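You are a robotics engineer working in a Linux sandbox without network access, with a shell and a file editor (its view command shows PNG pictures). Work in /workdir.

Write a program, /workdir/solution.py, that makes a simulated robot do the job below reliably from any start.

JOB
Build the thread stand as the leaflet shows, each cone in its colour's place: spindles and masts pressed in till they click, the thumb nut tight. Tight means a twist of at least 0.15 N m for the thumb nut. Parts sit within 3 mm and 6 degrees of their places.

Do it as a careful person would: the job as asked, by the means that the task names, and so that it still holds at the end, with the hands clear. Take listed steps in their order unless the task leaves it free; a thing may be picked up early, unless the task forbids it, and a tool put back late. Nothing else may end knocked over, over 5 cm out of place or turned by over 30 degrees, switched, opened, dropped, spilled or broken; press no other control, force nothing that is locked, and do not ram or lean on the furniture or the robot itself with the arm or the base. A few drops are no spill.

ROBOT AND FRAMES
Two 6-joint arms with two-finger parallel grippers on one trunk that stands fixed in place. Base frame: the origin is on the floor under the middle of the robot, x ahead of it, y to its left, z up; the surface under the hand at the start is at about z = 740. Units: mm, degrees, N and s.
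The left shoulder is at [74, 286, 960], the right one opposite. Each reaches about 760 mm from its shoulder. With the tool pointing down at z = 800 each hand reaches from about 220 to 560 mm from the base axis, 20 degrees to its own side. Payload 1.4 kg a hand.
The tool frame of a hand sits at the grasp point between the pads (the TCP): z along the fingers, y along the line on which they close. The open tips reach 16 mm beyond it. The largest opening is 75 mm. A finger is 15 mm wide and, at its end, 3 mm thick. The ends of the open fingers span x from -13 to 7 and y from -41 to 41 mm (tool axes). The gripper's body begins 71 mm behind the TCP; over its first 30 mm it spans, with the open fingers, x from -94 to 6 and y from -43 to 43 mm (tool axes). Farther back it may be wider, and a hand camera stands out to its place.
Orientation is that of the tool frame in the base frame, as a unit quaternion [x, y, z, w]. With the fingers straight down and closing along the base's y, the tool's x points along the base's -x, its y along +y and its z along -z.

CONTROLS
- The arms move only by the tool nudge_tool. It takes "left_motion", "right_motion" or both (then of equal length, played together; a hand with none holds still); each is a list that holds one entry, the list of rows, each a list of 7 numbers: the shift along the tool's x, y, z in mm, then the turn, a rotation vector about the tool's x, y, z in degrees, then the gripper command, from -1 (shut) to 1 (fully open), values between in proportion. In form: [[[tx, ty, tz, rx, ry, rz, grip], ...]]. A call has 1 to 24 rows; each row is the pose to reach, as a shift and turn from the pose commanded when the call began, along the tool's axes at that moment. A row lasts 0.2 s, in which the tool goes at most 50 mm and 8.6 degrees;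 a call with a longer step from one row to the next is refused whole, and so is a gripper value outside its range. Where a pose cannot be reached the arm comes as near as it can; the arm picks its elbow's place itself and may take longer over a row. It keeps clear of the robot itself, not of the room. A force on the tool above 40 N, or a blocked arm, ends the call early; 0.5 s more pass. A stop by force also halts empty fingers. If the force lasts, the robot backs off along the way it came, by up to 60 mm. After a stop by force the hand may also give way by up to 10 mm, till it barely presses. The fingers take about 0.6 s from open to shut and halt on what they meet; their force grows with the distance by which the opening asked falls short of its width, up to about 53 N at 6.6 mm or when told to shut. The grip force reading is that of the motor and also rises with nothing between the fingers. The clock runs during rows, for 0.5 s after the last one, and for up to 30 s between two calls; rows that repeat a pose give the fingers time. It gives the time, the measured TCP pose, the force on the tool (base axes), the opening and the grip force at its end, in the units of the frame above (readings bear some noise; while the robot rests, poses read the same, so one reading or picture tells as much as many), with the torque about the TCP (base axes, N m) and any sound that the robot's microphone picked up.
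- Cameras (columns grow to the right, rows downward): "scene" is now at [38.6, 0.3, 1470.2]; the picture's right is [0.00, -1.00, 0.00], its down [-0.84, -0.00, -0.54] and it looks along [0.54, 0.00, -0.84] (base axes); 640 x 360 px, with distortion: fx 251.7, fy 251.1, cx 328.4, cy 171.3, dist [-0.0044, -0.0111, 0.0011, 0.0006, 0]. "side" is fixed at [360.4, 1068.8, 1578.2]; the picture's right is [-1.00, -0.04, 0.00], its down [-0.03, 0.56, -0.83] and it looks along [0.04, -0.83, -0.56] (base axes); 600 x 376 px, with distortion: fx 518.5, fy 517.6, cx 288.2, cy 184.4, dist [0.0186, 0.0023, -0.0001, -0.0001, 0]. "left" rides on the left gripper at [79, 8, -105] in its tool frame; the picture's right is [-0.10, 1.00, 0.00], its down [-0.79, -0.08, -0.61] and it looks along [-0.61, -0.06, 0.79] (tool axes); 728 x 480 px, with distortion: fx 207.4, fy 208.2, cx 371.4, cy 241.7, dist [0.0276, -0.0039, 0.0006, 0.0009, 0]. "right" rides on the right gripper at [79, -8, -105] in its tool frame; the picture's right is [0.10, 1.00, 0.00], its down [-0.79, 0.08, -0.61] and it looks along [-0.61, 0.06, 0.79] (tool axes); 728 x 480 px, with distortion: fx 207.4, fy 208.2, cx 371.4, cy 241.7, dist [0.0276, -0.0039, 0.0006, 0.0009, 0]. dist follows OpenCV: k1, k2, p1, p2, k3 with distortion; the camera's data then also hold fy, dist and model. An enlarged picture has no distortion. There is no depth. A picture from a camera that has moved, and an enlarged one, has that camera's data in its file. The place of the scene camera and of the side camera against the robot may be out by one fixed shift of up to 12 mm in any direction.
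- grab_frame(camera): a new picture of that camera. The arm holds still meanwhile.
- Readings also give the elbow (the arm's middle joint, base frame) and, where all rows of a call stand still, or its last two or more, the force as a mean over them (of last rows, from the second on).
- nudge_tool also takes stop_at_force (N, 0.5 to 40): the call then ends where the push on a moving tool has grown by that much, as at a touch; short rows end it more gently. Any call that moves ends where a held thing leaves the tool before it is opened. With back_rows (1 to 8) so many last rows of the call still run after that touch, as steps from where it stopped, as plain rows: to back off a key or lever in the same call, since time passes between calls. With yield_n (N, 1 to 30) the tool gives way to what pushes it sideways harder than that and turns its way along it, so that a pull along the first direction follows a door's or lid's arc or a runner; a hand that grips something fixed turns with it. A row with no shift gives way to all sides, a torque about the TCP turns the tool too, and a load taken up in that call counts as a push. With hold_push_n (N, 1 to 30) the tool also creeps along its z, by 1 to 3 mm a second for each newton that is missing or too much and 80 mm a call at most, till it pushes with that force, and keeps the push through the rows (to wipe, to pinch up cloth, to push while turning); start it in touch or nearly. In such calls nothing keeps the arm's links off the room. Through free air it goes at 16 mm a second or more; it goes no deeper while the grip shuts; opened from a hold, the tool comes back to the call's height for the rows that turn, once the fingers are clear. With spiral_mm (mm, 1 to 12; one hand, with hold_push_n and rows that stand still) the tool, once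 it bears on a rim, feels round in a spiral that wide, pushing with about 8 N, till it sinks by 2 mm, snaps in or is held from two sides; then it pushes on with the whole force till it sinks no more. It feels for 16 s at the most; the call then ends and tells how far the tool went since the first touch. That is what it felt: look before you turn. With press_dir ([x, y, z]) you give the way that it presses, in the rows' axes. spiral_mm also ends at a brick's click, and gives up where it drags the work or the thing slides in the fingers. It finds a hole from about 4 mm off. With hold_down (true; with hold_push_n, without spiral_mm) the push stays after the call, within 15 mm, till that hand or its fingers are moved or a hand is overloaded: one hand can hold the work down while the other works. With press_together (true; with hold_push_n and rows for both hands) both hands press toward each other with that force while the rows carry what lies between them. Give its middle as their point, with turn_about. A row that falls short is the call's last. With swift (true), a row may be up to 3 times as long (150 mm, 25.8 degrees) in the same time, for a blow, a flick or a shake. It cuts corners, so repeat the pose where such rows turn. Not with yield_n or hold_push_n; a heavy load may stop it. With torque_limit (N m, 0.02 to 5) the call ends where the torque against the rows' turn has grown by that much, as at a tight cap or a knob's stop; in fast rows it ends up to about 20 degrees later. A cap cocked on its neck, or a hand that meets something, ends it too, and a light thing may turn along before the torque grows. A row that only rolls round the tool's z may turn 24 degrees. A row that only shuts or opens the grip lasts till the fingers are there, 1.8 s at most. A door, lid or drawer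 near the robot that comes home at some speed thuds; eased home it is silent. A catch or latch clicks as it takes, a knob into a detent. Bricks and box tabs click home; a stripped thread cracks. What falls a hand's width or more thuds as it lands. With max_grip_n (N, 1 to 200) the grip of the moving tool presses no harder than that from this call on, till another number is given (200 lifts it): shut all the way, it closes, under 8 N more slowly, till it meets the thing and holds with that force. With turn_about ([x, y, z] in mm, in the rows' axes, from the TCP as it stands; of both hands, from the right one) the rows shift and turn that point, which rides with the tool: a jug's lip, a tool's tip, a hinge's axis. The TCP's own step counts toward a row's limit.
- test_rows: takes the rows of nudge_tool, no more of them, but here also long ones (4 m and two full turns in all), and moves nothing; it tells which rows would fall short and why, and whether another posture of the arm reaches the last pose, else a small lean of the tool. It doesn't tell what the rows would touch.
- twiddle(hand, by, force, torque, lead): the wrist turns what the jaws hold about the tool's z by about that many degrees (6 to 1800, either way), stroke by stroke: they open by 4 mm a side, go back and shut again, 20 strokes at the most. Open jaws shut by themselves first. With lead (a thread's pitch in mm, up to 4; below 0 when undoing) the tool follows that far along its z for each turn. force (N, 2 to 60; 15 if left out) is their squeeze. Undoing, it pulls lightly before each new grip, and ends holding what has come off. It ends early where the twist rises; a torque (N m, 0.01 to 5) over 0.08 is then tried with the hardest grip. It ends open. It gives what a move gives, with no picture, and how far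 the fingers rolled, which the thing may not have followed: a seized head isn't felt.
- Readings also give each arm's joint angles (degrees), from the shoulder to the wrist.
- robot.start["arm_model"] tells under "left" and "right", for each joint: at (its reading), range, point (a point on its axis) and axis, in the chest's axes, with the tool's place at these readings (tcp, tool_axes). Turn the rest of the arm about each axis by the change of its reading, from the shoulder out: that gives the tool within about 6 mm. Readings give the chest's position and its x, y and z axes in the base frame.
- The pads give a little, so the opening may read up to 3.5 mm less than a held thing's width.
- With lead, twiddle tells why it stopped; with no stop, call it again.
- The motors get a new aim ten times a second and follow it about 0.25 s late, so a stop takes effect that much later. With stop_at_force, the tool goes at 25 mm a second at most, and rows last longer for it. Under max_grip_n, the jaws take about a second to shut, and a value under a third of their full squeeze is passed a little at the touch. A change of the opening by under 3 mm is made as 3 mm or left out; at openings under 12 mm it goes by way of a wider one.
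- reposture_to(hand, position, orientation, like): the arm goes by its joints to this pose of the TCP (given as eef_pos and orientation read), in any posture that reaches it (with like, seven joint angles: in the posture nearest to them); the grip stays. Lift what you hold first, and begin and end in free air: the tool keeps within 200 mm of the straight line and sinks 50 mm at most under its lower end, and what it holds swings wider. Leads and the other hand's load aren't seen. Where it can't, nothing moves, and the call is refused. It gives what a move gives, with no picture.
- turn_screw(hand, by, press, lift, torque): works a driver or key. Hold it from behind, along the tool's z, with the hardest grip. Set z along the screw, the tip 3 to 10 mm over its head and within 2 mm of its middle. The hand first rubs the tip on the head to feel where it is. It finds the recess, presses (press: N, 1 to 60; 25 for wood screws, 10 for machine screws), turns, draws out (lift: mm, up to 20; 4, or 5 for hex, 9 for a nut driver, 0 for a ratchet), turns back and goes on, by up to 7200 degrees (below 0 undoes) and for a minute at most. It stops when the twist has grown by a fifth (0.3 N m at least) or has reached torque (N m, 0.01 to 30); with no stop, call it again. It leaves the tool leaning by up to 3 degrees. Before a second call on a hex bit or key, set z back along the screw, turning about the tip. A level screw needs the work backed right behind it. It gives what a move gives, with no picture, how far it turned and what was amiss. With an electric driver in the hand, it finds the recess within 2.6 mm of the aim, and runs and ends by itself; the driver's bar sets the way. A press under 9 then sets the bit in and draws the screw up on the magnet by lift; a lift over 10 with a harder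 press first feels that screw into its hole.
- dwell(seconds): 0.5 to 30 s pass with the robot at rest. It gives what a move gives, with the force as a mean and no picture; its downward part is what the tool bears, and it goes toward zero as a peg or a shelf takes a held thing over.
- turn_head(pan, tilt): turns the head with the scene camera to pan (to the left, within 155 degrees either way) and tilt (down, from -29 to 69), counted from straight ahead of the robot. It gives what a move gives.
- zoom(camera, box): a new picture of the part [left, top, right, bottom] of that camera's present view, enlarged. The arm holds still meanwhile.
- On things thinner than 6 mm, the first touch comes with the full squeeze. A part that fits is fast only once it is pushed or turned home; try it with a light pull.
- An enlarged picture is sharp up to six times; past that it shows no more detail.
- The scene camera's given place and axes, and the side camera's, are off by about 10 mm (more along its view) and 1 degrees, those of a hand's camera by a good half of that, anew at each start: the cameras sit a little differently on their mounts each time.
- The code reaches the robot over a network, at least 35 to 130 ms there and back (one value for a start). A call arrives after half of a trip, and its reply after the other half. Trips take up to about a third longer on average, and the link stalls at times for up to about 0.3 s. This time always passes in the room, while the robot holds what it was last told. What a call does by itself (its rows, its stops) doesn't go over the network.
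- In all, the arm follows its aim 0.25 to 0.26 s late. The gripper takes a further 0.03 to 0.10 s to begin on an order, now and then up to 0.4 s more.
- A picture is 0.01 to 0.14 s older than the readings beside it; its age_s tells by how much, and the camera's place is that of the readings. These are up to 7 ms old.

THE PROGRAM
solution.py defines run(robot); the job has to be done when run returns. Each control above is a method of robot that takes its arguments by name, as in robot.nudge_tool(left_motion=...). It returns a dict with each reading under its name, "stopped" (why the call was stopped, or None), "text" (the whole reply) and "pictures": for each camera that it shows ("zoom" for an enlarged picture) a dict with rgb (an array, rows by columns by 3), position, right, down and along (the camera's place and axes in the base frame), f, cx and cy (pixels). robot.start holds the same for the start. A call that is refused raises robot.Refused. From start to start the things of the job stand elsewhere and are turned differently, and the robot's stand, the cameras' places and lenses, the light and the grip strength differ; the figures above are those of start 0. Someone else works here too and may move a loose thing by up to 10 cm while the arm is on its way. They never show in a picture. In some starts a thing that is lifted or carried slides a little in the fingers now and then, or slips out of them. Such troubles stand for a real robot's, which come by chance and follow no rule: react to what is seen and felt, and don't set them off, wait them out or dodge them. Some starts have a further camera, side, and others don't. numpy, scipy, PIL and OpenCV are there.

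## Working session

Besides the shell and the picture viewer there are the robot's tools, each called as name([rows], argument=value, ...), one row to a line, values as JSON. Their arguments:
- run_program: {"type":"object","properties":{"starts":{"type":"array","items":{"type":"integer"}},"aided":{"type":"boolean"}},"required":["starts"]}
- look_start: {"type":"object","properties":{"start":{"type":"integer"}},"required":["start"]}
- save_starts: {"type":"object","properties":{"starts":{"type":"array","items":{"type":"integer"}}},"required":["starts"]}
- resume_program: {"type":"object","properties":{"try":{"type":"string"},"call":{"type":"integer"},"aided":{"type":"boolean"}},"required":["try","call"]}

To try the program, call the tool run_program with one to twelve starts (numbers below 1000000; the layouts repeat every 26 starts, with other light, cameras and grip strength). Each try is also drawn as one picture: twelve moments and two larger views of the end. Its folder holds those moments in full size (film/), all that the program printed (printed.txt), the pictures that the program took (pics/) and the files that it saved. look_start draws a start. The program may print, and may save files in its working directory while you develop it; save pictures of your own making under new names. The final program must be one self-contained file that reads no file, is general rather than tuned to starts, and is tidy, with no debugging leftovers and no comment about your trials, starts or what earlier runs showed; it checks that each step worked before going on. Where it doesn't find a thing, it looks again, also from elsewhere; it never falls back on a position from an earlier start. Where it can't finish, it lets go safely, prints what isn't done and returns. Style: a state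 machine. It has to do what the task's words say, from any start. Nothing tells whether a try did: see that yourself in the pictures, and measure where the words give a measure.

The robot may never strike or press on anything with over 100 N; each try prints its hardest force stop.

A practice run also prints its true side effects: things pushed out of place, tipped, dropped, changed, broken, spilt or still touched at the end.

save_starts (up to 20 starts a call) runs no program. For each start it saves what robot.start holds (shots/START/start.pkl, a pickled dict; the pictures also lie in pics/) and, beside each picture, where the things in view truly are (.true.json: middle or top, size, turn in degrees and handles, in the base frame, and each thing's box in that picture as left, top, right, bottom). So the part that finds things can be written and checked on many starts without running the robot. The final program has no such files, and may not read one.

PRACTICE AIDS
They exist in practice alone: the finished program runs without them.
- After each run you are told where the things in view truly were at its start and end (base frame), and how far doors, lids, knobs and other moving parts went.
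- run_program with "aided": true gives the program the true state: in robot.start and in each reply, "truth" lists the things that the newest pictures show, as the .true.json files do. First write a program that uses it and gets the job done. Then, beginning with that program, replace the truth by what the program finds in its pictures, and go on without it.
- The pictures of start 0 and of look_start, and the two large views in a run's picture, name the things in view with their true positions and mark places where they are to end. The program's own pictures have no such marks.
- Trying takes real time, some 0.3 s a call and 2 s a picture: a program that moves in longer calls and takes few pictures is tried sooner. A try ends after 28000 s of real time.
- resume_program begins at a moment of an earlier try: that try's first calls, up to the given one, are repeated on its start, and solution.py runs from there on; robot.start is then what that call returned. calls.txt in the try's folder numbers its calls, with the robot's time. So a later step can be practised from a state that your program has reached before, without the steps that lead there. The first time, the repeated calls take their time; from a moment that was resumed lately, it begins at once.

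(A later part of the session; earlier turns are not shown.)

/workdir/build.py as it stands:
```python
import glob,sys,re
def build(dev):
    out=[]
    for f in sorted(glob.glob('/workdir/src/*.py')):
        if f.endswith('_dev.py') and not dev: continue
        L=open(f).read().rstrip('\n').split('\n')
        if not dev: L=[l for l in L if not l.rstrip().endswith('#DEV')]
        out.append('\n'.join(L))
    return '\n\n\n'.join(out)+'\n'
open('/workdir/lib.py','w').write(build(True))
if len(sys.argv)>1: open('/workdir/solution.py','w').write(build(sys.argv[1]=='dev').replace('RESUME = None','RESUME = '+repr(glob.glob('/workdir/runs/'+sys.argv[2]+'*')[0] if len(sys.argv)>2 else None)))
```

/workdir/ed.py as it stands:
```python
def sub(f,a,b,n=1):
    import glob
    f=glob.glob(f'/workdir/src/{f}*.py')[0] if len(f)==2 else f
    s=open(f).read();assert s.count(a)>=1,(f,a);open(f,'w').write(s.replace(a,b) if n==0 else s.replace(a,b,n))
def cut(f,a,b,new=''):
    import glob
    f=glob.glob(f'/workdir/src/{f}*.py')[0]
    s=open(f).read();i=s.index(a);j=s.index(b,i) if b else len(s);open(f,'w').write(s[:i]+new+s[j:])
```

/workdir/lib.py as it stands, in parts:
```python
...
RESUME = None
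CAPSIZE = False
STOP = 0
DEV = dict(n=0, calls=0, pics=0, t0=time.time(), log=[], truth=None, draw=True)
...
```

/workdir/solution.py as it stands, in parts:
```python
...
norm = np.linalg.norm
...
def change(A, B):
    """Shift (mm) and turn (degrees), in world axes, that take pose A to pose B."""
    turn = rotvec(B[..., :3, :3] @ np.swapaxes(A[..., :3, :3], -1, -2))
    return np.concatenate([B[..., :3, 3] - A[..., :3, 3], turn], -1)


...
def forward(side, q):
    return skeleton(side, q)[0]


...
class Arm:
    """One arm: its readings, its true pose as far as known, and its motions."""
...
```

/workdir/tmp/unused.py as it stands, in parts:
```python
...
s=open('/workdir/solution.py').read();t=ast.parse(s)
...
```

```bash
cd /workdir && cat src/60_steps.py && cat src/65_nut.py
```

```text
# ---------------------------------------------------------------- handling

class Lost(Setback):
    """A part is not where it was thought to be."""

    def __init__(self, part, why='is not where it was last seen'):
        super().__init__(f'the {part.name} {why}')
        self.part = part


EASY_REACH = 597.0
FLEX, RAKE_HEIGHT = 0.4, 4.5
RESTING = (spread((4, 4, 2.5), (3, 3, 4)), spread((9, 9, 4), (7, 7, 10)))
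SEATED = (spread((1.2, 1.2, 3), (2, 2, 1.5)), spread((2, 2, 12), (4, 4, 5)))


def nearest_tool(part, pose, grip, like):
    """The tool's pose with this grip on the part at this pose, spun as its symmetry allows to be most like another."""
    kind = KINDS[part.kind]
    tools = pose @ (spin(np.arange(360.0)) if kind.round else kind.spins) @ grip
    return tools[np.argmax((tools[:, :3, :3] * like[:3, :3]).sum((1, 2)))]


def clasp(arm):
    """Sets the load squarely between the fingers; returns the doubts that remain, as it may slide and pivot there."""
    part, tool = arm.load, arm.tool.pose
    ideal = nearest_tool(part, part.pose, arm.hold, tool)
    slid = inv(tool) @ ideal
    kept = frame(about(1, rotvec(slid[:3, :3])[1]), slid[:3, 3] * (1, 0, 1))
    part.pose = tool @ kept @ inv(ideal) @ part.pose
    R, rock = tool[:3, :3], 2.0 if KINDS[part.kind].round else 0.4
    G = np.block([[R, np.cross(R.T, part.at - tool[:3, 3]).T * np.pi / 180], [0 * R, R]])
    spun = np.r_[0, 0, 0, part.axis] * 4 * (part.kind == 'holder')
    return [G @ spread((slide, 0.7, slide), (rock, pivot, rock)) @ G.T + np.outer(spun, spun)
            for slide, pivot in ((2, 3), (6, 10))]


def measure(world, views, part, doubts):
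    """Corrects a part's pose by the views and tells whether they show it.

    It is sought close to where it is expected, then more widely, and a held part also lower down, where it may have slid.
    """
    close, wide = doubts
    slides = (10, 20) if any(arm.load is part for arm in world.arms) else ()
    before, found = part.local, []
    for slide, stages in [(0, [close]), (0, [wide, close])] + [(slide, [close]) for slide in slides]:
        part.local = before
        part.pose = moved(part.pose, -EZ * slide)
        for doubt in stages:
            world.gauge(views, part, doubt, 0.0)
        support, count = world.fit(views, [part], {part: close}).support()
        found.append((count * (support - (0.41 if found else 0.35)), support * (count >= 12), part.local))
    _, support, pose = max(found, key=by_score)
    say('measured', part.kind, [round(f[1], 2) for f in found], int(np.argmax([f[0] for f in found])))  #DEV
    part.local = pose  #DEV
    dev_fit(part.kind, world.fit(views, [part], {part: close}))  #DEV
    part.local = pose if support >= 0.5 else before
    return support >= 0.5


def sight(world, part, arms, points, doubts):
    """Pictures of the points by these arms correct the cameras' poses and the part's."""
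    views = [arm.camera.closeup(points, 25) for arm in arms]
    dev_sight(world, part, arms, doubts)  #DEV
    if not world.locate(views):
        world.locate([arm.camera.whole() for arm in arms] + views, tries=4)
    return measure(world, views, part, doubts)


def come_near(world, reach):
    """Takes the open hand to where its approach begins."""
    reach.arm.set_gap(reach.gap)
    world.approach(reach.arm, moved(reach.tool, reach.standoff))


def close_on(body, reach):
    """Brings the open hand round a body that has just been sighted, and grips it."""
    arm = reach.arm
    tool = nearest_tool(body, body.pose, reach.grip, reach.tool)
    off = change(reach.tool, tool)
    say('grip', body.kind, desc(reach), 'shift', off)  #DEV
    if norm(off[:3]) > 10 or norm(off[3:]) > 10:
        raise Setback(f'the {body.kind} lies otherwise than planned for')
    arm.way_out = moved(tool, reach.standoff)
    near = moved(tool, reach.standoff * 0.6)
    arm.missed.append(reach.tool)
    arm.follow(np.vstack([arm.line(near), arm.line(tool, near)]), 14.0)
    arm.settle(tool, within=1.3, tries=3)
    if norm(arm.miss(tool, arm.tool.at)) > 9:
        arm.relax()
        raise Setback(f'something keeps the hand from the {body.kind}')
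    arm.shut(KINDS[body.kind].force)
    say('gap', arm.gap, 'miss', change(tool, arm.tool.pose))  #DEV
    if not -5 < arm.gap - reach.width < 4.5:
        arm.open(reach.gap)
        raise Setback(f'the grip on the {body.kind} missed')
    arm.missed.clear()


def take(world, move):
    """Looks at the part from close by, grips it and lifts it."""
    part, arm = move.part, move.taking.arm
    come_near(world, move.taking)
    if not sight(world, part, [arm], part.corners, RESTING):
        raise Lost(part)
    close_on(part, move.taking)
    part.attach(arm.eye)
    part.sunk, arm.load, arm.hold = 0.0, part, move.taking.grip
    arm.way_out = moved(arm.tool.pose, move.source.rise)
    arm.withdraw()


class Descent:
    """The way of a held part straight down to its place (a Body)."""

    def __init__(self, world, place, reach):
        self.world, self.place, self.reach = world, place, reach
        self.arm, self.part = reach.arm, reach.arm.load
        self.kind = KINDS[self.part.kind]

    @property
    def height(self):
        return self.part.at[2] - self.place.at[2]

    def tool_at(self, height):
        grip = inv(self.part.pose) @ self.arm.tool.pose
        return nearest_tool(self.part, moved(self.place.pose, EZ * height), grip, self.reach.tool)

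    def hover(self, height):
        """Carries the part to this height over its place; where there is room, it comes from above."""
        world, arm = self.world, self.arm
        above = self.tool_at(height + 15)
        q = arm.model.solve(above)
        if norm(change(arm.tool.pose, above)[:2]) > 10 and slack(q) > 3 and world.room_at(arm, q)[0] > 5:
            world.approach(arm, above)
        world.approach(arm, self.tool_at(height))

    def line_up(self):
        """Lines the part up by sight, just over the hole or the pin that it goes on."""
        world, arm, kind, part = self.world, self.arm, self.kind, self.part
        self.hover(kind.lead + 10)
        entry = apply(self.place.pose, [(0, 0, kind.lead + z) for z in (1, 3, 5)])
        eyes, ahead = [arm], unit((entry[0] - arm.eye.at) * (1, 1, 0))
        flanks = part.at - 2 * EZ + np.outer((-11, 11), ahead)
        if kind.within < 1.8 and world.watch(world.other(arm), np.vstack([entry, flanks]), across=ahead):
            eyes.append(world.other(arm))
        for _ in range(3):
            if not sight(world, part, eyes, np.vstack([entry, part.corners]), clasp(arm)):
                raise Setback(f'the {part.name} cannot be made out in the hand')
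            off = change(arm.tool.pose, self.tool_at(kind.lead + 2.5))
            arm.way_out = self.tool_at(kind.lead + 10)
            arm.settle(self.tool_at(kind.lead + 2.5), part.at, kind.within * 0.7, 5)
            say('aligned', len(eyes), off, change(self.place.pose, part.pose))  #DEV
            if norm(off[:2]) < 6 and norm(off[3:]) < 4:
                break
        world.park(world.other(arm))

    def push(self, heights, force, offsets=None, twists=None):
        """A row for each height, with a straight downward force and, if given, sideways offsets and twists."""
        arm, count = self.arm, len(heights)
        offsets = np.zeros((count, 3)) if offsets is None else offsets
        twists = np.zeros(count) if twists is None else twists
        tool, pivot = self.tool_at(0), self.place.at
        poses = [moved(turned(tool, EZ * t, pivot), EZ * h + d) for h, d, t in zip(heights, offsets, twists)]
        arm.drive(arm.model.solve(np.array(poses)), arm.strain(arm.q, offsets * 0.08 - EZ * force, self.part.at))
        say('push', force, round(heights[-1], 1), norm(offsets, axis=1).max().round(1), change(self.place.pose, self.part.pose), arm.read('ft_force'))  #DEV

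    def circle(self, inner, outer):
        t = np.linspace(0, 1, 23)
        radius = inner + (outer - inner) * t
        twists = 0 * t if self.kind.round else radius * np.sin(t * 2 * np.pi)
        self.push(np.full(len(t), self.height), 1.5, heading(t * 1080) * radius[:, None], twists)

    def feel(self, level, near):
        """Works the part down to this height with a light push, circling ever wider where it sticks too high."""
        radii, start = [0, 2, 3.5, 5], self.height
        stuck = 0
        while self.height > level + 0.4 and stuck < len(radii):
            before = self.height
            if stuck:
                self.circle(*radii[stuck - 1:stuck + 1])
            else:
                step = min(np.clip(start - before, 3, 22), max(before - level - 3, 0.5))
                self.push(np.linspace(before, before - step, int(step / 5) + 3), 0.9)
            stuck = 0 if before - self.height > 2 else stuck + 1
            if stuck and self.height < level + near:
                break
        return self.height < level + near

    def press(self, snapped):
        """Pushes harder and harder till the part snaps in."""
        arm, posture, point = self.arm, self.arm.q, self.part.at
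        self.world.base_play = BASE_PUSHED
        with contextlib.suppress(Setback):
            for force in (8, 13, 18, 23, 28, 33):
                if not snapped():
                    arm.lean(posture, -EZ * force, point)
                    say('press', force, arm.read('ft_force'), change(self.place.pose, self.part.pose))  #DEV
        arm.lean(posture, -EZ * 0.5, point)
        return snapped()

    def insert(self):
        """Lines the part up and lowers it home; the hand still holds it afterwards."""
        arm, kind, heard = self.arm, self.kind, len(self.arm.link.heard)

        def snapped():
            return any('snap' in sound or 'click' in sound for sound in arm.link.heard[heard:])

        self.line_up()
        arm.glide(self.tool_at(kind.lead - 2.5), 3.0, free=False)
        if kind.free < kind.lead - 5:
            arm.glide(self.tool_at(max(kind.free, self.reach.drop)), 10.0, free=False)
        say('glided', change(self.place.pose, self.part.pose))  #DEV
        home = self.feel(max(self.reach.drop, kind.level), kind.near) and (not kind.snaps or self.press(snapped))
        arm.relax()
        if not home:
            self.world.base_play = BASE_PUSHED
            raise Setback(f'the {self.part.name} does not go into its place')

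    def put_down(self):
        """Sets the part down gently."""
        self.hover(20)
        seen = sight(self.world, self.part, [self.arm], self.part.corners, clasp(self.arm))
        self.arm.way_out = self.tool_at(20)
        self.arm.settle(self.tool_at(4 + self.reach.drop if seen else 10), self.part.at, 2.0, 2)
        self.push(np.linspace(self.height, (self.reach.drop or -1.5) if seen else 6, 5), 0.8)
        self.arm.relax()

    def release(self, height=0.0):
        """Lets the part go; it is taken to rest this high over its place, spun as it was held."""
        arm, part = self.arm, self.part
        spun = bearing((inv(self.place.pose) @ part.pose)[:3, 0])
        spun -= 0 if self.kind.round else wrap(spun, 360 / len(self.kind.spins))
        part.attach(None)
        part.pose = moved(self.place.pose @ spin(spun), EZ * height)
        arm.load, arm.way_out = None, moved(arm.tool.pose, self.reach.standoff)
        arm.open(self.reach.gap)
        arm.withdraw()


def new_target(world, move, start_afresh):
    """Finds a way to put down the held part as it now sits in the fingers: in its seat, or in a spare place."""
    seated = move.seat and seat_site(world, move.part, move.seat).best()
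    if start_afresh or not seated:
        for site in sorted(spare_sites(world, move.part), key=lambda site: site.price.min()):
            if site.best():
                move.target, move.putting, move.seat = site, site.best(), None
                return
    move.putting = seated or move.putting


def rakes(world, arm, dish):
    """Free ways on which the arm can draw the dish nearer, the best first, each with the tool's first pose and its stroke."""
    outward, distance = bearing(dish.at - arm.root), norm((dish.at - arm.root)[:2])
    others = [b for b in world.things() if b is not dish and (b is not world.mat or dish.at[2] < MAT_TOP - 4)]
    ways = heading(outward + 180 + np.arange(-60, 61, 15))[:, None] * np.arange(4, 52, 2)[:, None]
    free = np.cumprod([clearance(dish.at + level(circle(29), 5) + line[:, None], 0.0, others) > 1 for line in ways], axis=1)
    gain = free * (distance - norm((dish.at + ways - arm.root)[..., :2], axis=2) - 0.3 * norm(ways, axis=2))
    azimuth, pitch, roll, inset = grid(outward + np.array([-8, 0, 8]), range(25, 46, 5), range(-90, 91, 15), range(0, 17, 4))
    R, balls = aimed(azimuth, pitch, roll), arm.hand_balls(0)[:2 * len(FINGER_BALLS)]
    undersides = balls[:, :3] @ R.transpose(0, 2, 1) - np.outer(balls[:, 3], EZ)
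    lowest = undersides[np.arange(len(R)), undersides[..., 2].argmin(1)]
    for line in [k for k in np.argsort(-gain.max(1)) if gain[k].max() > 2]:
        way = ways[line, gain[line].argmax()]
        offsets = np.outer(inset, unit(way)) + EZ * RAKE_HEIGHT - lowest
        placed = undersides + offsets[:, None]
        play = 27 - ((norm(placed[..., :2], axis=2) + balls[:, 3]) * (placed[..., 2] < 12)).max(1)
        strokes = way + np.outer(np.clip(play, 0, 10), unit(way))
        tools = np.stack([frame(R, dish.at + offsets + d) for d in (0, EZ * 30, strokes / 2, strokes)])
        q = arm.model.solve(tools)
        room = slack(q).min(0)
        price = 20 / (np.maximum(room, 0) + 3) + (roll / 90) ** 2 + 12 / np.maximum(play, 1) + (45 - pitch) / 15
        for k in np.argsort(price):
            if room[k] > 0 and play[k] > 2.5 and world.room_at(arm, q[:, k], 0, but=[dish]).min() > 2:
                say('rakes', azimuth[k] - outward, pitch[k], roll[k], inset[k], play[k], room[k])  #DEV
                yield way, tools[0, k], strokes[k]


def rake(world, dish):
    """Draws a dish nearer that lies too far off for a grip, with the shut fingers in it."""
    arm = min(world.arms, key=lambda arm: norm(arm.root - dish.at))
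    world.park(world.other(arm))
    way, tool, stroke = next(rakes(world, arm, dish), [None] * 3)
    if way is None:
        raise Lost(dish, 'is out of reach')
    arm.set_gap(40)
    world.approach(arm, moved(tool, EZ * 30))
    planned = dish.at
    if not sight(world, dish, [arm], dish.corners, RESTING):
        raise Lost(dish)
    tool = moved(tool, dish.at - planned)
    say('rake', way, tool[:3, :3].ravel(), dish.at - planned)  #DEV
    arm.open(0.0)
    arm.way_out = moved(tool, EZ * 30)
    if not arm.settle(moved(tool, EZ * 9), within=2.0, tries=4):
        raise Setback('the fingers do not get over the dish')
    for goal in (tool, moved(tool, stroke)):
        path = arm.paced(np.vstack([arm.q, arm.line(goal)]), 3.0)
        arm.way_out = moved(goal, EZ * 30)
        arm.drive(path, arm.strain(path[-1], -EZ * 0.7, dish.at))
        say('raked', change(goal, arm.tool.pose), arm.read('ft_force'))  #DEV
    dish.pose = moved(dish.pose, way)
    arm.glide(moved(arm.tool.pose, EZ * 2 - unit(way) * 7), 4.0, free=False)
    arm.way_out = moved(arm.tool.pose, EZ * 35)
    arm.withdraw()


def base_shift(world):
    """The shift that brings the top of the mast within easy reach of an arm; None if it is so already."""
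    base = world.base
    ways = np.transpose(grid(range(0, -41, -5), range(-30, 31, 10), 0))
    ways = ways[norm(ways, axis=1) <= 41]
    masts = apply(base.pose, (SOCKET_X, 0, 0)) + np.vstack([np.zeros(3), ways])
    distances = np.array([norm((masts - arm.root)[:, :2], axis=1) for arm in world.arms])
    say('mast distance', distances[:, 0])  #DEV
    if distances[:, 0].min() < EASY_REACH + 16:
        return None
    stock = np.mean([body.at for body in world.fixtures] or [base.at], axis=0)
    distance = distances[np.argmin(distances[:, 0] + [norm(arm.root - stock) / 10 for arm in world.arms])]
    rim = apply(base.pose, base.shape.edges[::8, :3] * (1, 1, 0) + (0, 0, 5))
    others = [b for b in world.things() if b not in (base, world.mat)]
    room = np.min([clearance(rim + ways[:, None] * share, 0.0, others) for share in (0.5, 1)], axis=0)
    price = np.maximum(distance[1:] - EASY_REACH, 0) + np.maximum(22 - room, 0) * 0.6 + np.abs(ways) @ (0.05, 0.15, 0)
    way = ways[np.argmin(np.where(room > 4, price, np.inf))]
    return way if way.any() else None


def draw_base(world, way):
    """Slides the empty base along the mat by its socket."""
    base = world.base
    reach = Site(world, base, base.pose).best()
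    if not reach:
        raise Setback('the base cannot be gripped')
    arm, corners = reach.arm, apply(base.pose, base.shape.tips)
    come_near(world, reach)
    world.locate([arm.camera.closeup(corners, 20)])
    close_on(base, reach)
    start, pose, force, gone = arm.tool.pose, base.pose, 5.0, 0.0
    world.base_play = spread((6, 6, 0.01), (0.01, 0.01, 4))
    while gone < norm(way) - 3 and force < 25:
        goal = arm.model.solve(moved(start, unit(way) * min(gone + 5, norm(way))))
        arm.lean(goal, unit(way) * force, arm.tool.at)
        before, gone = gone, (arm.tool.at - start[:3, 3]) @ unit(way) - FLEX * force
        force += 2.0 * (gone - before < 3)
        say('draw', force, gone, change(start, arm.tool.pose), arm.read('ft_force'))  #DEV
    arm.relax()
    arm.relax()
    base.pose = moved(pose, (arm.tool.at - start[:3, 3]) * (1, 1, 0))
    arm.way_out = moved(arm.tool.pose, reach.standoff)
    arm.open(reach.gap)
    arm.withdraw()
    if not world.locate([arm.camera.whole()]):
        raise Setback('the base is not where it was drawn to')
# ---------------------------------------------------------------- the thumb nut

THREAD_LEAD = 1.0
STROKE, STROKE_GAP = 96.0, 33.0
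TIGHT = 0.26


class Screwing:
    """No hand reaches the nut from above, so an arm swings round it in strokes, with the fingers aslant."""

    def __init__(self, world, nut):
        self.world, self.nut = world, nut
        self.drag = []
        for arm in world.arms:
            world.park(arm)
        _, self.arm, self.pitch, self.first, self.last = max(self.sweeps(), key=by_score, default=[None] * 5)
        if not self.arm:
            raise Setback('no arm can turn the nut')
        self.azimuth = self.first
        say('screwing', self.arm.name, self.pitch, self.first, self.last)  #DEV

    @property
    def height(self):
        return self.nut.at[2] - self.nut.seat.at[2]

    def tools(self, azimuths, pitch, height):
        R = aimed(azimuths, pitch)
        return frame(R, self.nut.seat.at + EZ * (10.5 + height) - R @ np.array([1.0, 0, 6]))

    def sweeps(self):
        """The free arcs of each arm round the nut, with their worth."""
        azimuths = np.arange(-100, 100, 2.5)
        stud = [p for p in self.world.fitted() if p.kind in ('silver mast', 'collar', 'nut')]
        for arm, pitch in itertools.product(self.world.arms, (35, 30, 25, 20, 15)):
            free = np.ones(len(azimuths), bool)
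            for height in (-1, 6):
                q = arm.model.solve(self.tools(azimuths, pitch, height))
                free &= (slack(q) > 3) & (np.nan_to_num(q[:, 2]) > 31)
                if free.any():
                    free[free] = self.world.room_at(arm, q[free], STROKE_GAP, but=stud) > 5
            for run in np.split(np.flatnonzero(free), np.flatnonzero(np.diff(np.flatnonzero(free)) > 1) + 1):
                if len(run) > 20:
                    span, middle = min(np.ptp(azimuths[run]), STROKE), azimuths[run].mean()
                    yield span + 0.5 * pitch, arm, pitch, middle + span / 2, middle - span / 2

    def look(self):
        """Measures the nut's height on its stud; tells whether it could be seen."""
        seen = sight(self.world, self.nut, [self.arm], apply(self.nut.seat.pose, [(0, 0, -18), (0, 0, 30)]),
                     [spread((0.4, 0.4, 1.5), 0.4), spread((1, 1, 4), 2)])
        say('nut height', seen, round(self.height, 2), change(self.nut.seat.pose, self.nut.pose)[:2], self.arm.link.reading['time'])  #DEV
        return seen

    def begin(self):
        """Looks at the nut from a little way off and brings the open fingers round it."""
        arm, middle = self.arm, (self.first + self.last) / 2
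        tool = self.tools(middle, self.pitch, self.height)
        come_near(self.world, Reach(arm, None, 25.0, opening(25.0), tool, -40 * tool[:3, 2]))
        if not self.look():
            raise Setback('the nut cannot be made out on its stud')
        tool = self.tools(middle, self.pitch, self.height)
        arm.way_out = moved(tool, -40 * tool[:3, 2])
        arm.settle(tool, within=1.2, tries=3)
        self.azimuth = middle

    def swing(self, azimuth, pace, push=0.0):
        arm = self.arm
        azimuths = np.linspace(self.azimuth, azimuth, int(abs(azimuth - self.azimuth) / pace) + 2)[1:]
        tools = self.tools(azimuths, self.pitch, max(self.height, 0))
        path = arm.model.solve(tools)
        arm.way_out = moved(tools[len(tools) // 2], 30 * EZ)
        self.azimuth = azimuth
        arm.drive(path, np.array([arm.strain(q, -EZ * push, self.nut.at) for q in path]))
        return float(arm.read('torque')[2])

    def grip(self, force):
        """Swings back with open fingers and grips anew."""
        arm = self.arm
        arm.open(STROKE_GAP)
        self.swing(self.first, 7.5)
        arm.settle(self.tools(self.first, self.pitch, max(self.height, 0)), within=2.0, tries=2)
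        arm.shut(force)
        if not 19 < arm.gap < 28:
            raise Setback('the grip on the nut missed')

    def run_down(self):
        """Turns the nut with a light grip till it is down on the collar."""
        advance = THREAD_LEAD * (self.first - self.last) / 360
        stalls = 0
        while self.height > 0.7 and stalls < (1 if self.height < 2.5 else 4):
            before, count = self.height, int(np.clip(self.height / advance - 1, 2, 5))
            for _ in range(count):
                self.grip(12 + 3 * stalls)
                self.drag.append(self.swing(self.last, 7.5, push=0.5 + stalls))
                self.nut.pose = moved(self.nut.pose, -EZ * advance * 0.8)
            self.arm.open(STROKE_GAP)
            if not self.look():
                self.end()
                self.begin()
            stalls += before - self.height < 0.25 * advance * count
        say('drag', np.array(self.drag))  #DEV
        if self.height > 2.5:
            raise Setback('the nut does not go down its thread')

    def twist_on(self, force):
        """One stroke in small steps; tells the twists felt, and stops as soon as they are enough."""
        drag, twists = (np.median(self.drag) if self.drag else 0.06), []
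        self.grip(force)
        for azimuth in np.arange(self.first - 10, self.last, -10):
            twists.append(self.swing(azimuth, 3.0) - drag)
            if sum(twist > TIGHT for twist in twists) > 1 or twists[-1] > TIGHT + 0.1:
                break
        say('twists', force, np.array(twists), 'drag', drag)  #DEV
        return np.array(twists)

    def tighten(self):
        """Turns on till the twist has been enough in several steps, and returns it; the grip slips before the thread suffers."""
        force, proofs = 34.0, 0
        for _ in range(24):
            twists = self.twist_on(force)
            proofs += (twists > TIGHT).sum() + (twists > TIGHT + 0.1).sum()
            if proofs >= 4:
                return twists.max()
            force = min(force + 5 * (twists.max() > TIGHT / 2), 48)
        raise Setback('the nut does not get tight')

    def end(self):
        arm = self.arm
        arm.relax()
        arm.open(opening(25.0))
        arm.way_out = moved(arm.tool.pose, -45 * arm.tool.axis)
        arm.withdraw()
```

```bash
cd /workdir && python3 - <<'E'
from ed import sub
sub('45', '''    def play(self, orders, **options):
        """Sends joint orders, one for each row; steps too long for a row are divided."""
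        orders = np.vstack([self.order, orders])
        tools = forward(self.side, orders)
        steps = change(tools[:-1], tools[1:])
        parts = np.maximum(norm(steps[:, :3], axis=1) / 42, norm(steps[:, 3:], axis=1) / 7.8).astype(int) + 1
        orders = np.vstack([np.linspace(a, b, n + 1)[1:] for a, b, n in zip(orders, orders[1:], parts)])
        for first''', '''    def divided(self, orders):
        """The joint orders, with more between them wherever a step is too long for a row."""
        tools = forward(self.side, orders)
        steps = change(tools[:-1], tools[1:])
        parts = np.maximum(norm(steps[:, :3], axis=1) / 42, norm(steps[:, 3:], axis=1) / 7.8).astype(int) + 1
        finer = [np.linspace(a, b, n + 1)[1:] for a, b, n in zip(orders, orders[1:], parts)]
        return self.divided(np.vstack([orders[:1], *finer])) if parts.max() > 1 else orders

    def play(self, orders, **options):
        """Sends joint orders, one for each row."""
        orders = self.divided(np.vstack([self.order, orders]))[1:]
        for first''')
E
python3 build.py && python3 - <<'E'
import numpy as np, lib
class A: side=-1; divided=lib.Arm.divided
a=A()
rng=np.random.default_rng(0)
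worst=0
for i in range(300):
    o=rng.uniform(lib.LOWEST,lib.HIGHEST,(3,6))
    d=a.divided(o); t=lib.forward(-1,d); s=lib.change(t[:-1],t[1:])
    worst=max(worst,(np.linalg.norm(s[:,:3],axis=1)/50).max(),(np.linalg.norm(s[:,3:],axis=1)/8.6).max())
    assert np.allclose(d[0],o[0]) and np.allclose(d[-1],o[-1])
print(worst, len(a.divided(np.array([o[0]]*3))))
E
python3 build.py final && python3 tmp/unused.py; grep -c "" solution.py; grep -n "say(\|dev_\|DEV" solution.py; awk '{ if (length($0) > m) m = length($0) } END { print m }' solution.py; diff <(cat tmp/final_v1.py) solution.py | head -150
```

```text
0.9068331146917054 3
2722
129
976a977
>         self.missed = []
1039,1041c1040,1041
<     def play(self, orders, **options):
<         """Sends joint orders, one for each row; steps too long for a row are divided."""
<         orders = np.vstack([self.order, orders])
---
>     def divided(self, orders):
>         """The joint orders, with more between them wherever a step is too long for a row."""
1045c1045,1050
<         orders = np.vstack([np.linspace(a, b, n + 1)[1:] for a, b, n in zip(orders, orders[1:], parts)])
---
>         finer = [np.linspace(a, b, n + 1)[1:] for a, b, n in zip(orders, orders[1:], parts)]
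>         return self.divided(np.vstack([orders[:1], *finer])) if parts.max() > 1 else orders
> 
>     def play(self, orders, **options):
>         """Sends joint orders, one for each row."""
>         orders = self.divided(np.vstack([self.order, orders]))[1:]
1508a1514,1515
>         for tool in arm.missed:
>             prices += 10 * (norm(tools[..., :3, 3] - tool[:3, 3], axis=-1) + angle(tools[..., :3, 2], tool[:3, 2]) / 2 < 18)
1559c1566
<                 brush = np.clip(4 - clearance(*hand, self.world.clutter).min(), 0, 12)
---
>                 brush = 2 * max(4 - clearance(*hand, self.world.clutter).min(), 0)
2108a2116
>     arm.missed.append(reach.tool)
2110a2119,2121
>     if norm(arm.miss(tool, arm.tool.at)) > 9:
>         arm.relax()
>         raise Setback(f'something keeps the hand from the {body.kind}')
2114a2126
>     arm.missed.clear()
2475c2487
<         """Turns on till the twist has been enough in several steps; the grip slips before the thread can suffer."""
---
>         """Turns on till the twist has been enough in several steps, and returns it; the grip slips before the thread suffers."""
2481c2493
<                 return
---
>                 return twists.max()
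2507c2519,2520
<         self.surveyed = self.base_drawn = self.tight = False
---
>         self.surveyed = self.base_drawn = False
>         self.twist = None
2567c2580
<             return self.finish if self.tight else self.screw
---
>             return self.finish if self.twist else self.screw
2659,2660c2672
<         screwing.tighten()
<         self.tight = True
---
>         self.twist = screwing.tighten()
2666a2679
>         print(f'Trying again, because {trouble}.')
2683c2696
<         print('The thread stand is built and its nut is tight.')
---
>         print(f'The thread stand is built, and its nut is tight at {self.twist:.2f} N m.')
2704c2717
<         print(f'Not fitted: {", ".join(undone) or "nothing"}. The nut is {"tight" if self.tight else "not tight"}.')
---
>         print(f'Not fitted: {", ".join(undone) or "nothing"}. The nut is {"tight" if self.twist else "not tight"}.')
```

```bash
cd /workdir && cp solution.py tmp/final_v2.py && ls runs/034_start212/ck | sort -n | tail -12 | tr '\n' ' '; grep -n "MOVE nut\|MOVE collar" runs/034_start21[2-9]/say.txt | cut -c1-200
```

```text
490_choose.pkl 497_carry.pkl 498_insert.pkl 513_check.pkl 514_choose.pkl 522_carry.pkl 523_insert.pkl 540_check.pkl 541_choose.pkl 541_screw.pkl 710_survey.pkl 727_choose.pkl runs/034_start212/say.txt:557:[491] MOVE collar [ 388.82 -402.53  757.  ] 0 r p45 az-40 d0 $1.4 -> seat r p45 az30 d0 $1.3
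runs/034_start212/say.txt:584:[515] MOVE nut [ 360.76 -513.33  740.01] 0 r p45 az-50 d0 $1.0 -> seat r p45 az31 d0 $0.9
runs/034_start213/say.txt:492:[454] MOVE collar [ 380.9  -474.82  757.  ] 0 r p45 az-40 d0 $1.1 -> seat r p45 az21 d0 $1.3
runs/034_start213/say.txt:519:[482] MOVE nut [ 321.23 -439.83  746.1 ] 43 r p80 az177 d0 $3.3 -> seat r p38 az82 d0 $6.5
runs/034_start214/say.txt:544:[481] MOVE collar [ 371.73 -429.76  757.  ] 0 r p45 az-40 d0 $1.2 -> seat r p45 az19 d0 $1.5
runs/034_start214/say.txt:571:[508] MOVE nut [ 315.77 -133.78  751.98] 91 l p80 az-79 d0 $5.0 -> seat l p-0 az-31 d0 $2.9
runs/034_start215/say.txt:572:[578] MOVE collar [ 423.2  -373.14  757.  ] 0 r p38 az-20 d0 $1.2 -> seat r p37 az18 d0 $1.5
runs/034_start215/say.txt:599:[602] MOVE nut [ 383.83 -273.51  749.09] 0 r p37 az40 d0 $2.2 -> seat r p37 az28 d0 $1.1
runs/034_start216/say.txt:532:[487] MOVE collar [ 357.01 -433.96  757.  ] 0 r p45 az-50 d0 $1.5 -> seat r p45 az29 d0 $1.3
runs/034_start216/say.txt:564:[523] MOVE nut [ 342.87 -224.36  749.01] 0 r p45 az-50 d0 $1.9 -> seat r p45 az30 d0 $0.9
runs/034_start217/say.txt:555:[499] MOVE collar [ 378.15 -416.2   757.  ] 0 r p45 az0 d0 $1.4 -> seat r p45 az20 d0 $1.4
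runs/034_start217/say.txt:583:[525] MOVE nut [ 329.07 -354.99  749.11] 1 r p46 az49 d0 $1.9 -> seat r p45 az20 d0 $0.9
runs/034_start218/say.txt:558:[546] MOVE collar [ 426.83 -438.97  757.  ] 0 r p38 az-20 d0 $1.1 -> seat r p37 az19 d0 $1.7
runs/034_start218/say.txt:586:[577] MOVE nut [ 433.   -213.6   749.01] 0 r p38 az-10 d0 $1.3 -> seat r p37 az19 d0 $1.8
runs/034_start219/say.txt:586:[534] MOVE collar [ 407.31 -418.92  757.  ] 0 r p38 az-40 d0 $1.2 -> seat r p37 az19 d0 $1.6
runs/034_start219/say.txt:614:[563] MOVE nut [ 363.94 -123.54  749.12] 1 r p38 az60 d0 $1.3 -> seat r p37 az19 d0 $1.3
```

```bash
cd /workdir && cat build.py && python3 build.py dev 034_start212/ck/514_choose.pkl && sed -i 's/^CAPSIZE = False/CAPSIZE = True/; s/^STOP = 0/STOP = 1/' solution.py && grep -n "^RESUME\|^CAPSIZE\|^STOP" solution.py; sed -n 510,516p runs/034_start212/calls.txt
```

```text
import glob,sys,re
def build(dev):
    out=[]
    for f in sorted(glob.glob('/workdir/src/*.py')):
        if f.endswith('_dev.py') and not dev: continue
        L=open(f).read().rstrip('\n').split('\n')
        if not dev: L=[l for l in L if not l.rstrip().endswith('#DEV')]
        out.append('\n'.join(L))
    return '\n\n\n'.join(out)+'\n'
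open('/workdir/lib.py','w').write(build(True))
if len(sys.argv)>1: open('/workdir/solution.py','w').write(build(sys.argv[1]=='dev').replace('RESUME = None','RESUME = '+repr(glob.glob('/workdir/runs/'+sys.argv[2]+'*')[0] if len(sys.argv)>2 else None)))
2762:RESUME = '/workdir/runs/034_start212/ck/514_choose.pkl'
2763:CAPSIZE = True
2764:STOP = 1
510 993.0 s nudge_tool
511 994.5 s nudge_tool
512 995.7 s nudge_tool
513 997.5 s nudge_tool
514 997.9 s zoom
515 998.3 s zoom
516 1004.4 s nudge_tool
```

resume_program(try="034_start212", call=514, aided=true)

```text
start 212: the program ran to its end; ended at 1207 s after 106 calls; force stops 0; side effects: none; picture: runs/038_start212/film.png
truly, at the start (base frame, mm): cone dish middle [499.0, 381.0, 752.0], turned -151.0 degrees; cone holder middle [379.0, 362.0, 771.0], turned -172.0 degrees; navy thread cone middle [791.0, 197.0, 792.0], turned 143.0 degrees; cone dish middle [529.0, 169.0, 754.0], turned -26.0 degrees; cone holder middle [442.0, 242.0, 771.0], turned -10.0 degrees; pink thread cone middle [632.0, 174.0, 801.0], turned -99.0 degrees; cone dish middle [372.0, 35.0, 754.0], turned -23.0 degrees; cone holder middle [449.0, 149.0, 771.0], turned 127.0 degrees; yellow thread cone middle [722.0, 366.0, 762.0], turned 98.0 degrees; thread guide middle [577.0, -311.0, 757.0], turned 54.0 degrees; spacer collar middle [380.0, -415.0, 761.0], turned -90.0 degrees; spindle middle [380.0, -240.0, 802.0], turned -90.0 degrees; spindle middle [380.0, -295.0, 802.0], turned -90.0 degrees; spindle middle [380.0, -350.0, 802.0], turned -90.0 degrees; black mast middle [455.0, -250.0, 818.0], turned -90.0 degrees; silver mast middle [455.0, -325.0, 826.0], turned -90.0 degrees
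truly, at the end (base frame, mm): cone dish middle [499.0, -135.0, 774.0], turned 151.0 degrees; cone holder middle [500.0, -135.0, 795.0], turned 161.0 degrees; navy thread cone middle [499.0, 34.0, 825.0], turned 125.0 degrees; cone dish middle [501.0, 35.0, 774.0], turned -54.0 degrees; cone holder middle [500.0, 35.0, 795.0], turned -32.0 degrees; pink thread cone middle [501.0, -50.0, 825.0], turned -127.0 degrees; cone dish middle [500.0, -51.0, 774.0], turned -53.0 degrees; cone holder middle [500.0, -50.0, 795.0], turned 122.0 degrees; yellow thread cone middle [500.0, -136.0, 825.0], turned 92.0 degrees; thread guide middle [535.0, -50.0, 1000.0], turned -89.0 degrees; spacer collar middle [566.0, -50.0, 1015.0], turned -21.0 degrees; spindle middle [500.0, -50.0, 805.0], turned -59.0 degrees; spindle middle [500.0, 35.0, 805.0], turned -49.0 degrees; spindle middle [500.0, -135.0, 805.0], turned -68.0 degrees; black mast middle [567.0, -50.0, 838.0], turned -90.0 degrees; silver mast middle [567.0, -50.0, 956.0], turned -89.0 degrees
```

```bash
cd /workdir && cat runs/038_start212/printed.txt; grep -n "MOVE\|CAPSIZE\|TROUBLE\|SEATED\|STATE\|SURVEY" runs/038_start212/say.txt | cut -c1-240
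```

```text
1:[514] MOVE nut [ 360.76 -513.33  740.  ] 0 r p53 az70 d0 $3.7 -> [384.72 176.22 761.3 ] r p38 az24 d0 $5.2
15:[534] CAPSIZE [380.97 176.49 761.69] 88.84723584178319 None
16:[534] MOVE nut [380.97 176.49 761.69] 89 l p50 az-145 d0 $10.9 -> [379.93 -95.41 763.  ] l p37 az-54 d0 $9.2
30:[556] CAPSIZE [380.03 -94.74 763.23] 179.43559072864184 None
31:[556] STATE choose tries 0 t 1102.9
32:[556] STATE survey tries 0 t 1102.9
35:[574] SURVEY base [501.73 -34.37 749.01] missing [] clutter 5
36:[574] STATE choose tries 0 t 1109.7
37:[574] STATE take tries 1 t 1109.7
38:[574] MOVE nut [380.23 -96.43 763.01] 180 l p37 az-50 d0 $9.2 -> [405.4  363.39 761.3 ] l p53 az86 d0 $10.0
44:[580] STATE carry tries 1 t 1133.3
48:[581] STATE stage tries 1 t 1133.3
56:[592] STATE choose tries 1 t 1153.8
58:[593] STATE take tries 2 t 1153.8
59:[593] MOVE nut [405.   363.07 763.3 ] 89 l p61 az-94 d0 $1.3 -> seat l p30 az-28 d0 $1.1
65:[600] STATE carry tries 2 t 1170.6
69:[601] STATE insert tries 2 t 1170.6
77:[619] STATE check tries 2 t 1207.2
81:[620] SEATED nut True [-0.12 -0.13  5.64] 0.5 yaw 101.6 1207.2 None
```

View /workdir/runs/038_start212/film.png

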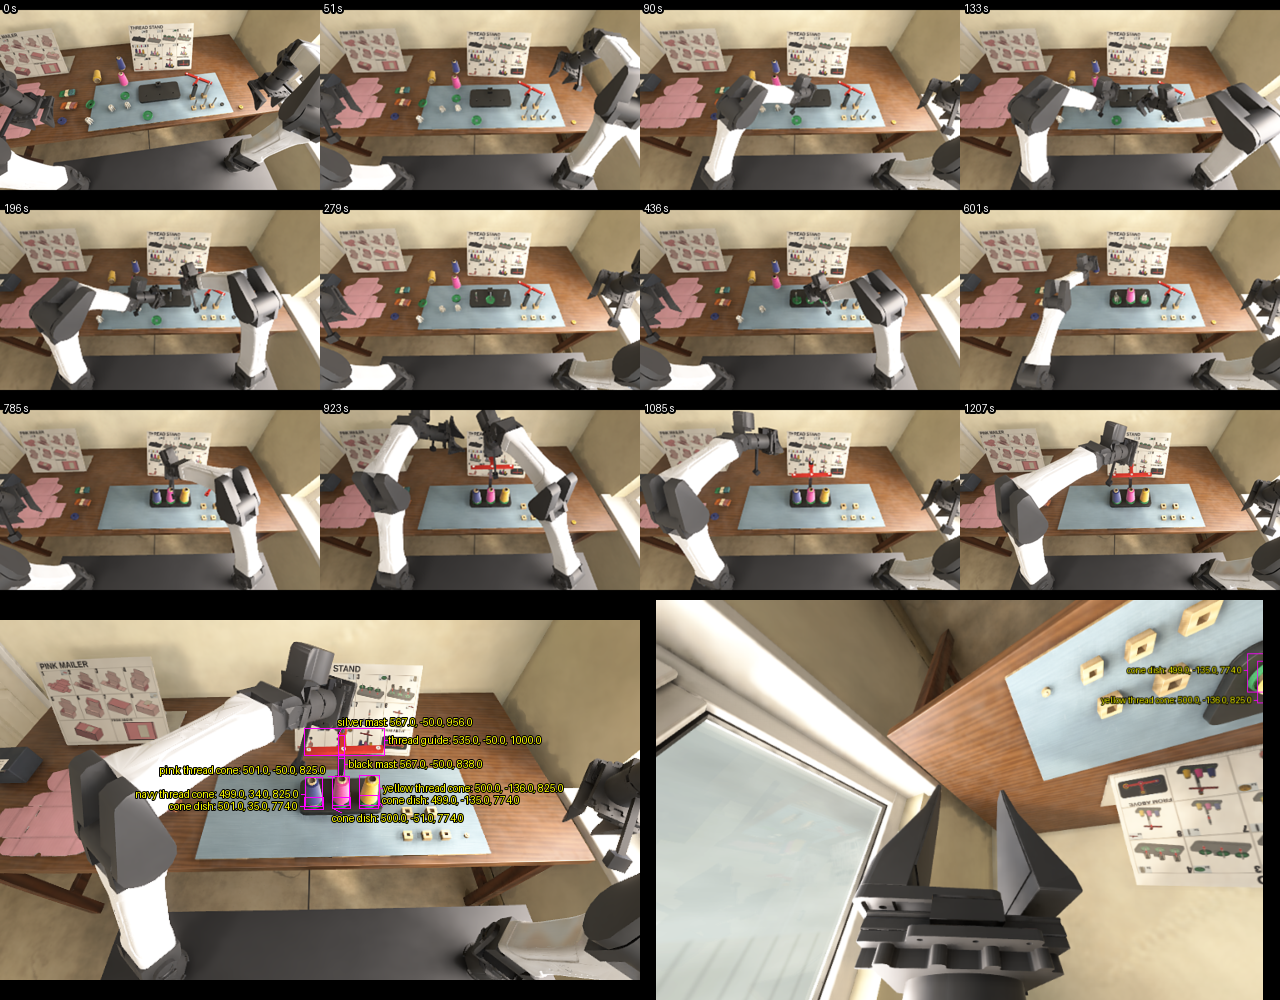

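```bash
cd /workdir && python3 build.py final && cmp solution.py tmp/final_v2.py && python3 tmp/unused.py; grep -n "say(\|dev_\|DEV\|open(\|pickle" solution.py | grep -v "arm.open\|def open" ; python3 -c "import solution" && echo ok
```

```text
ok
```

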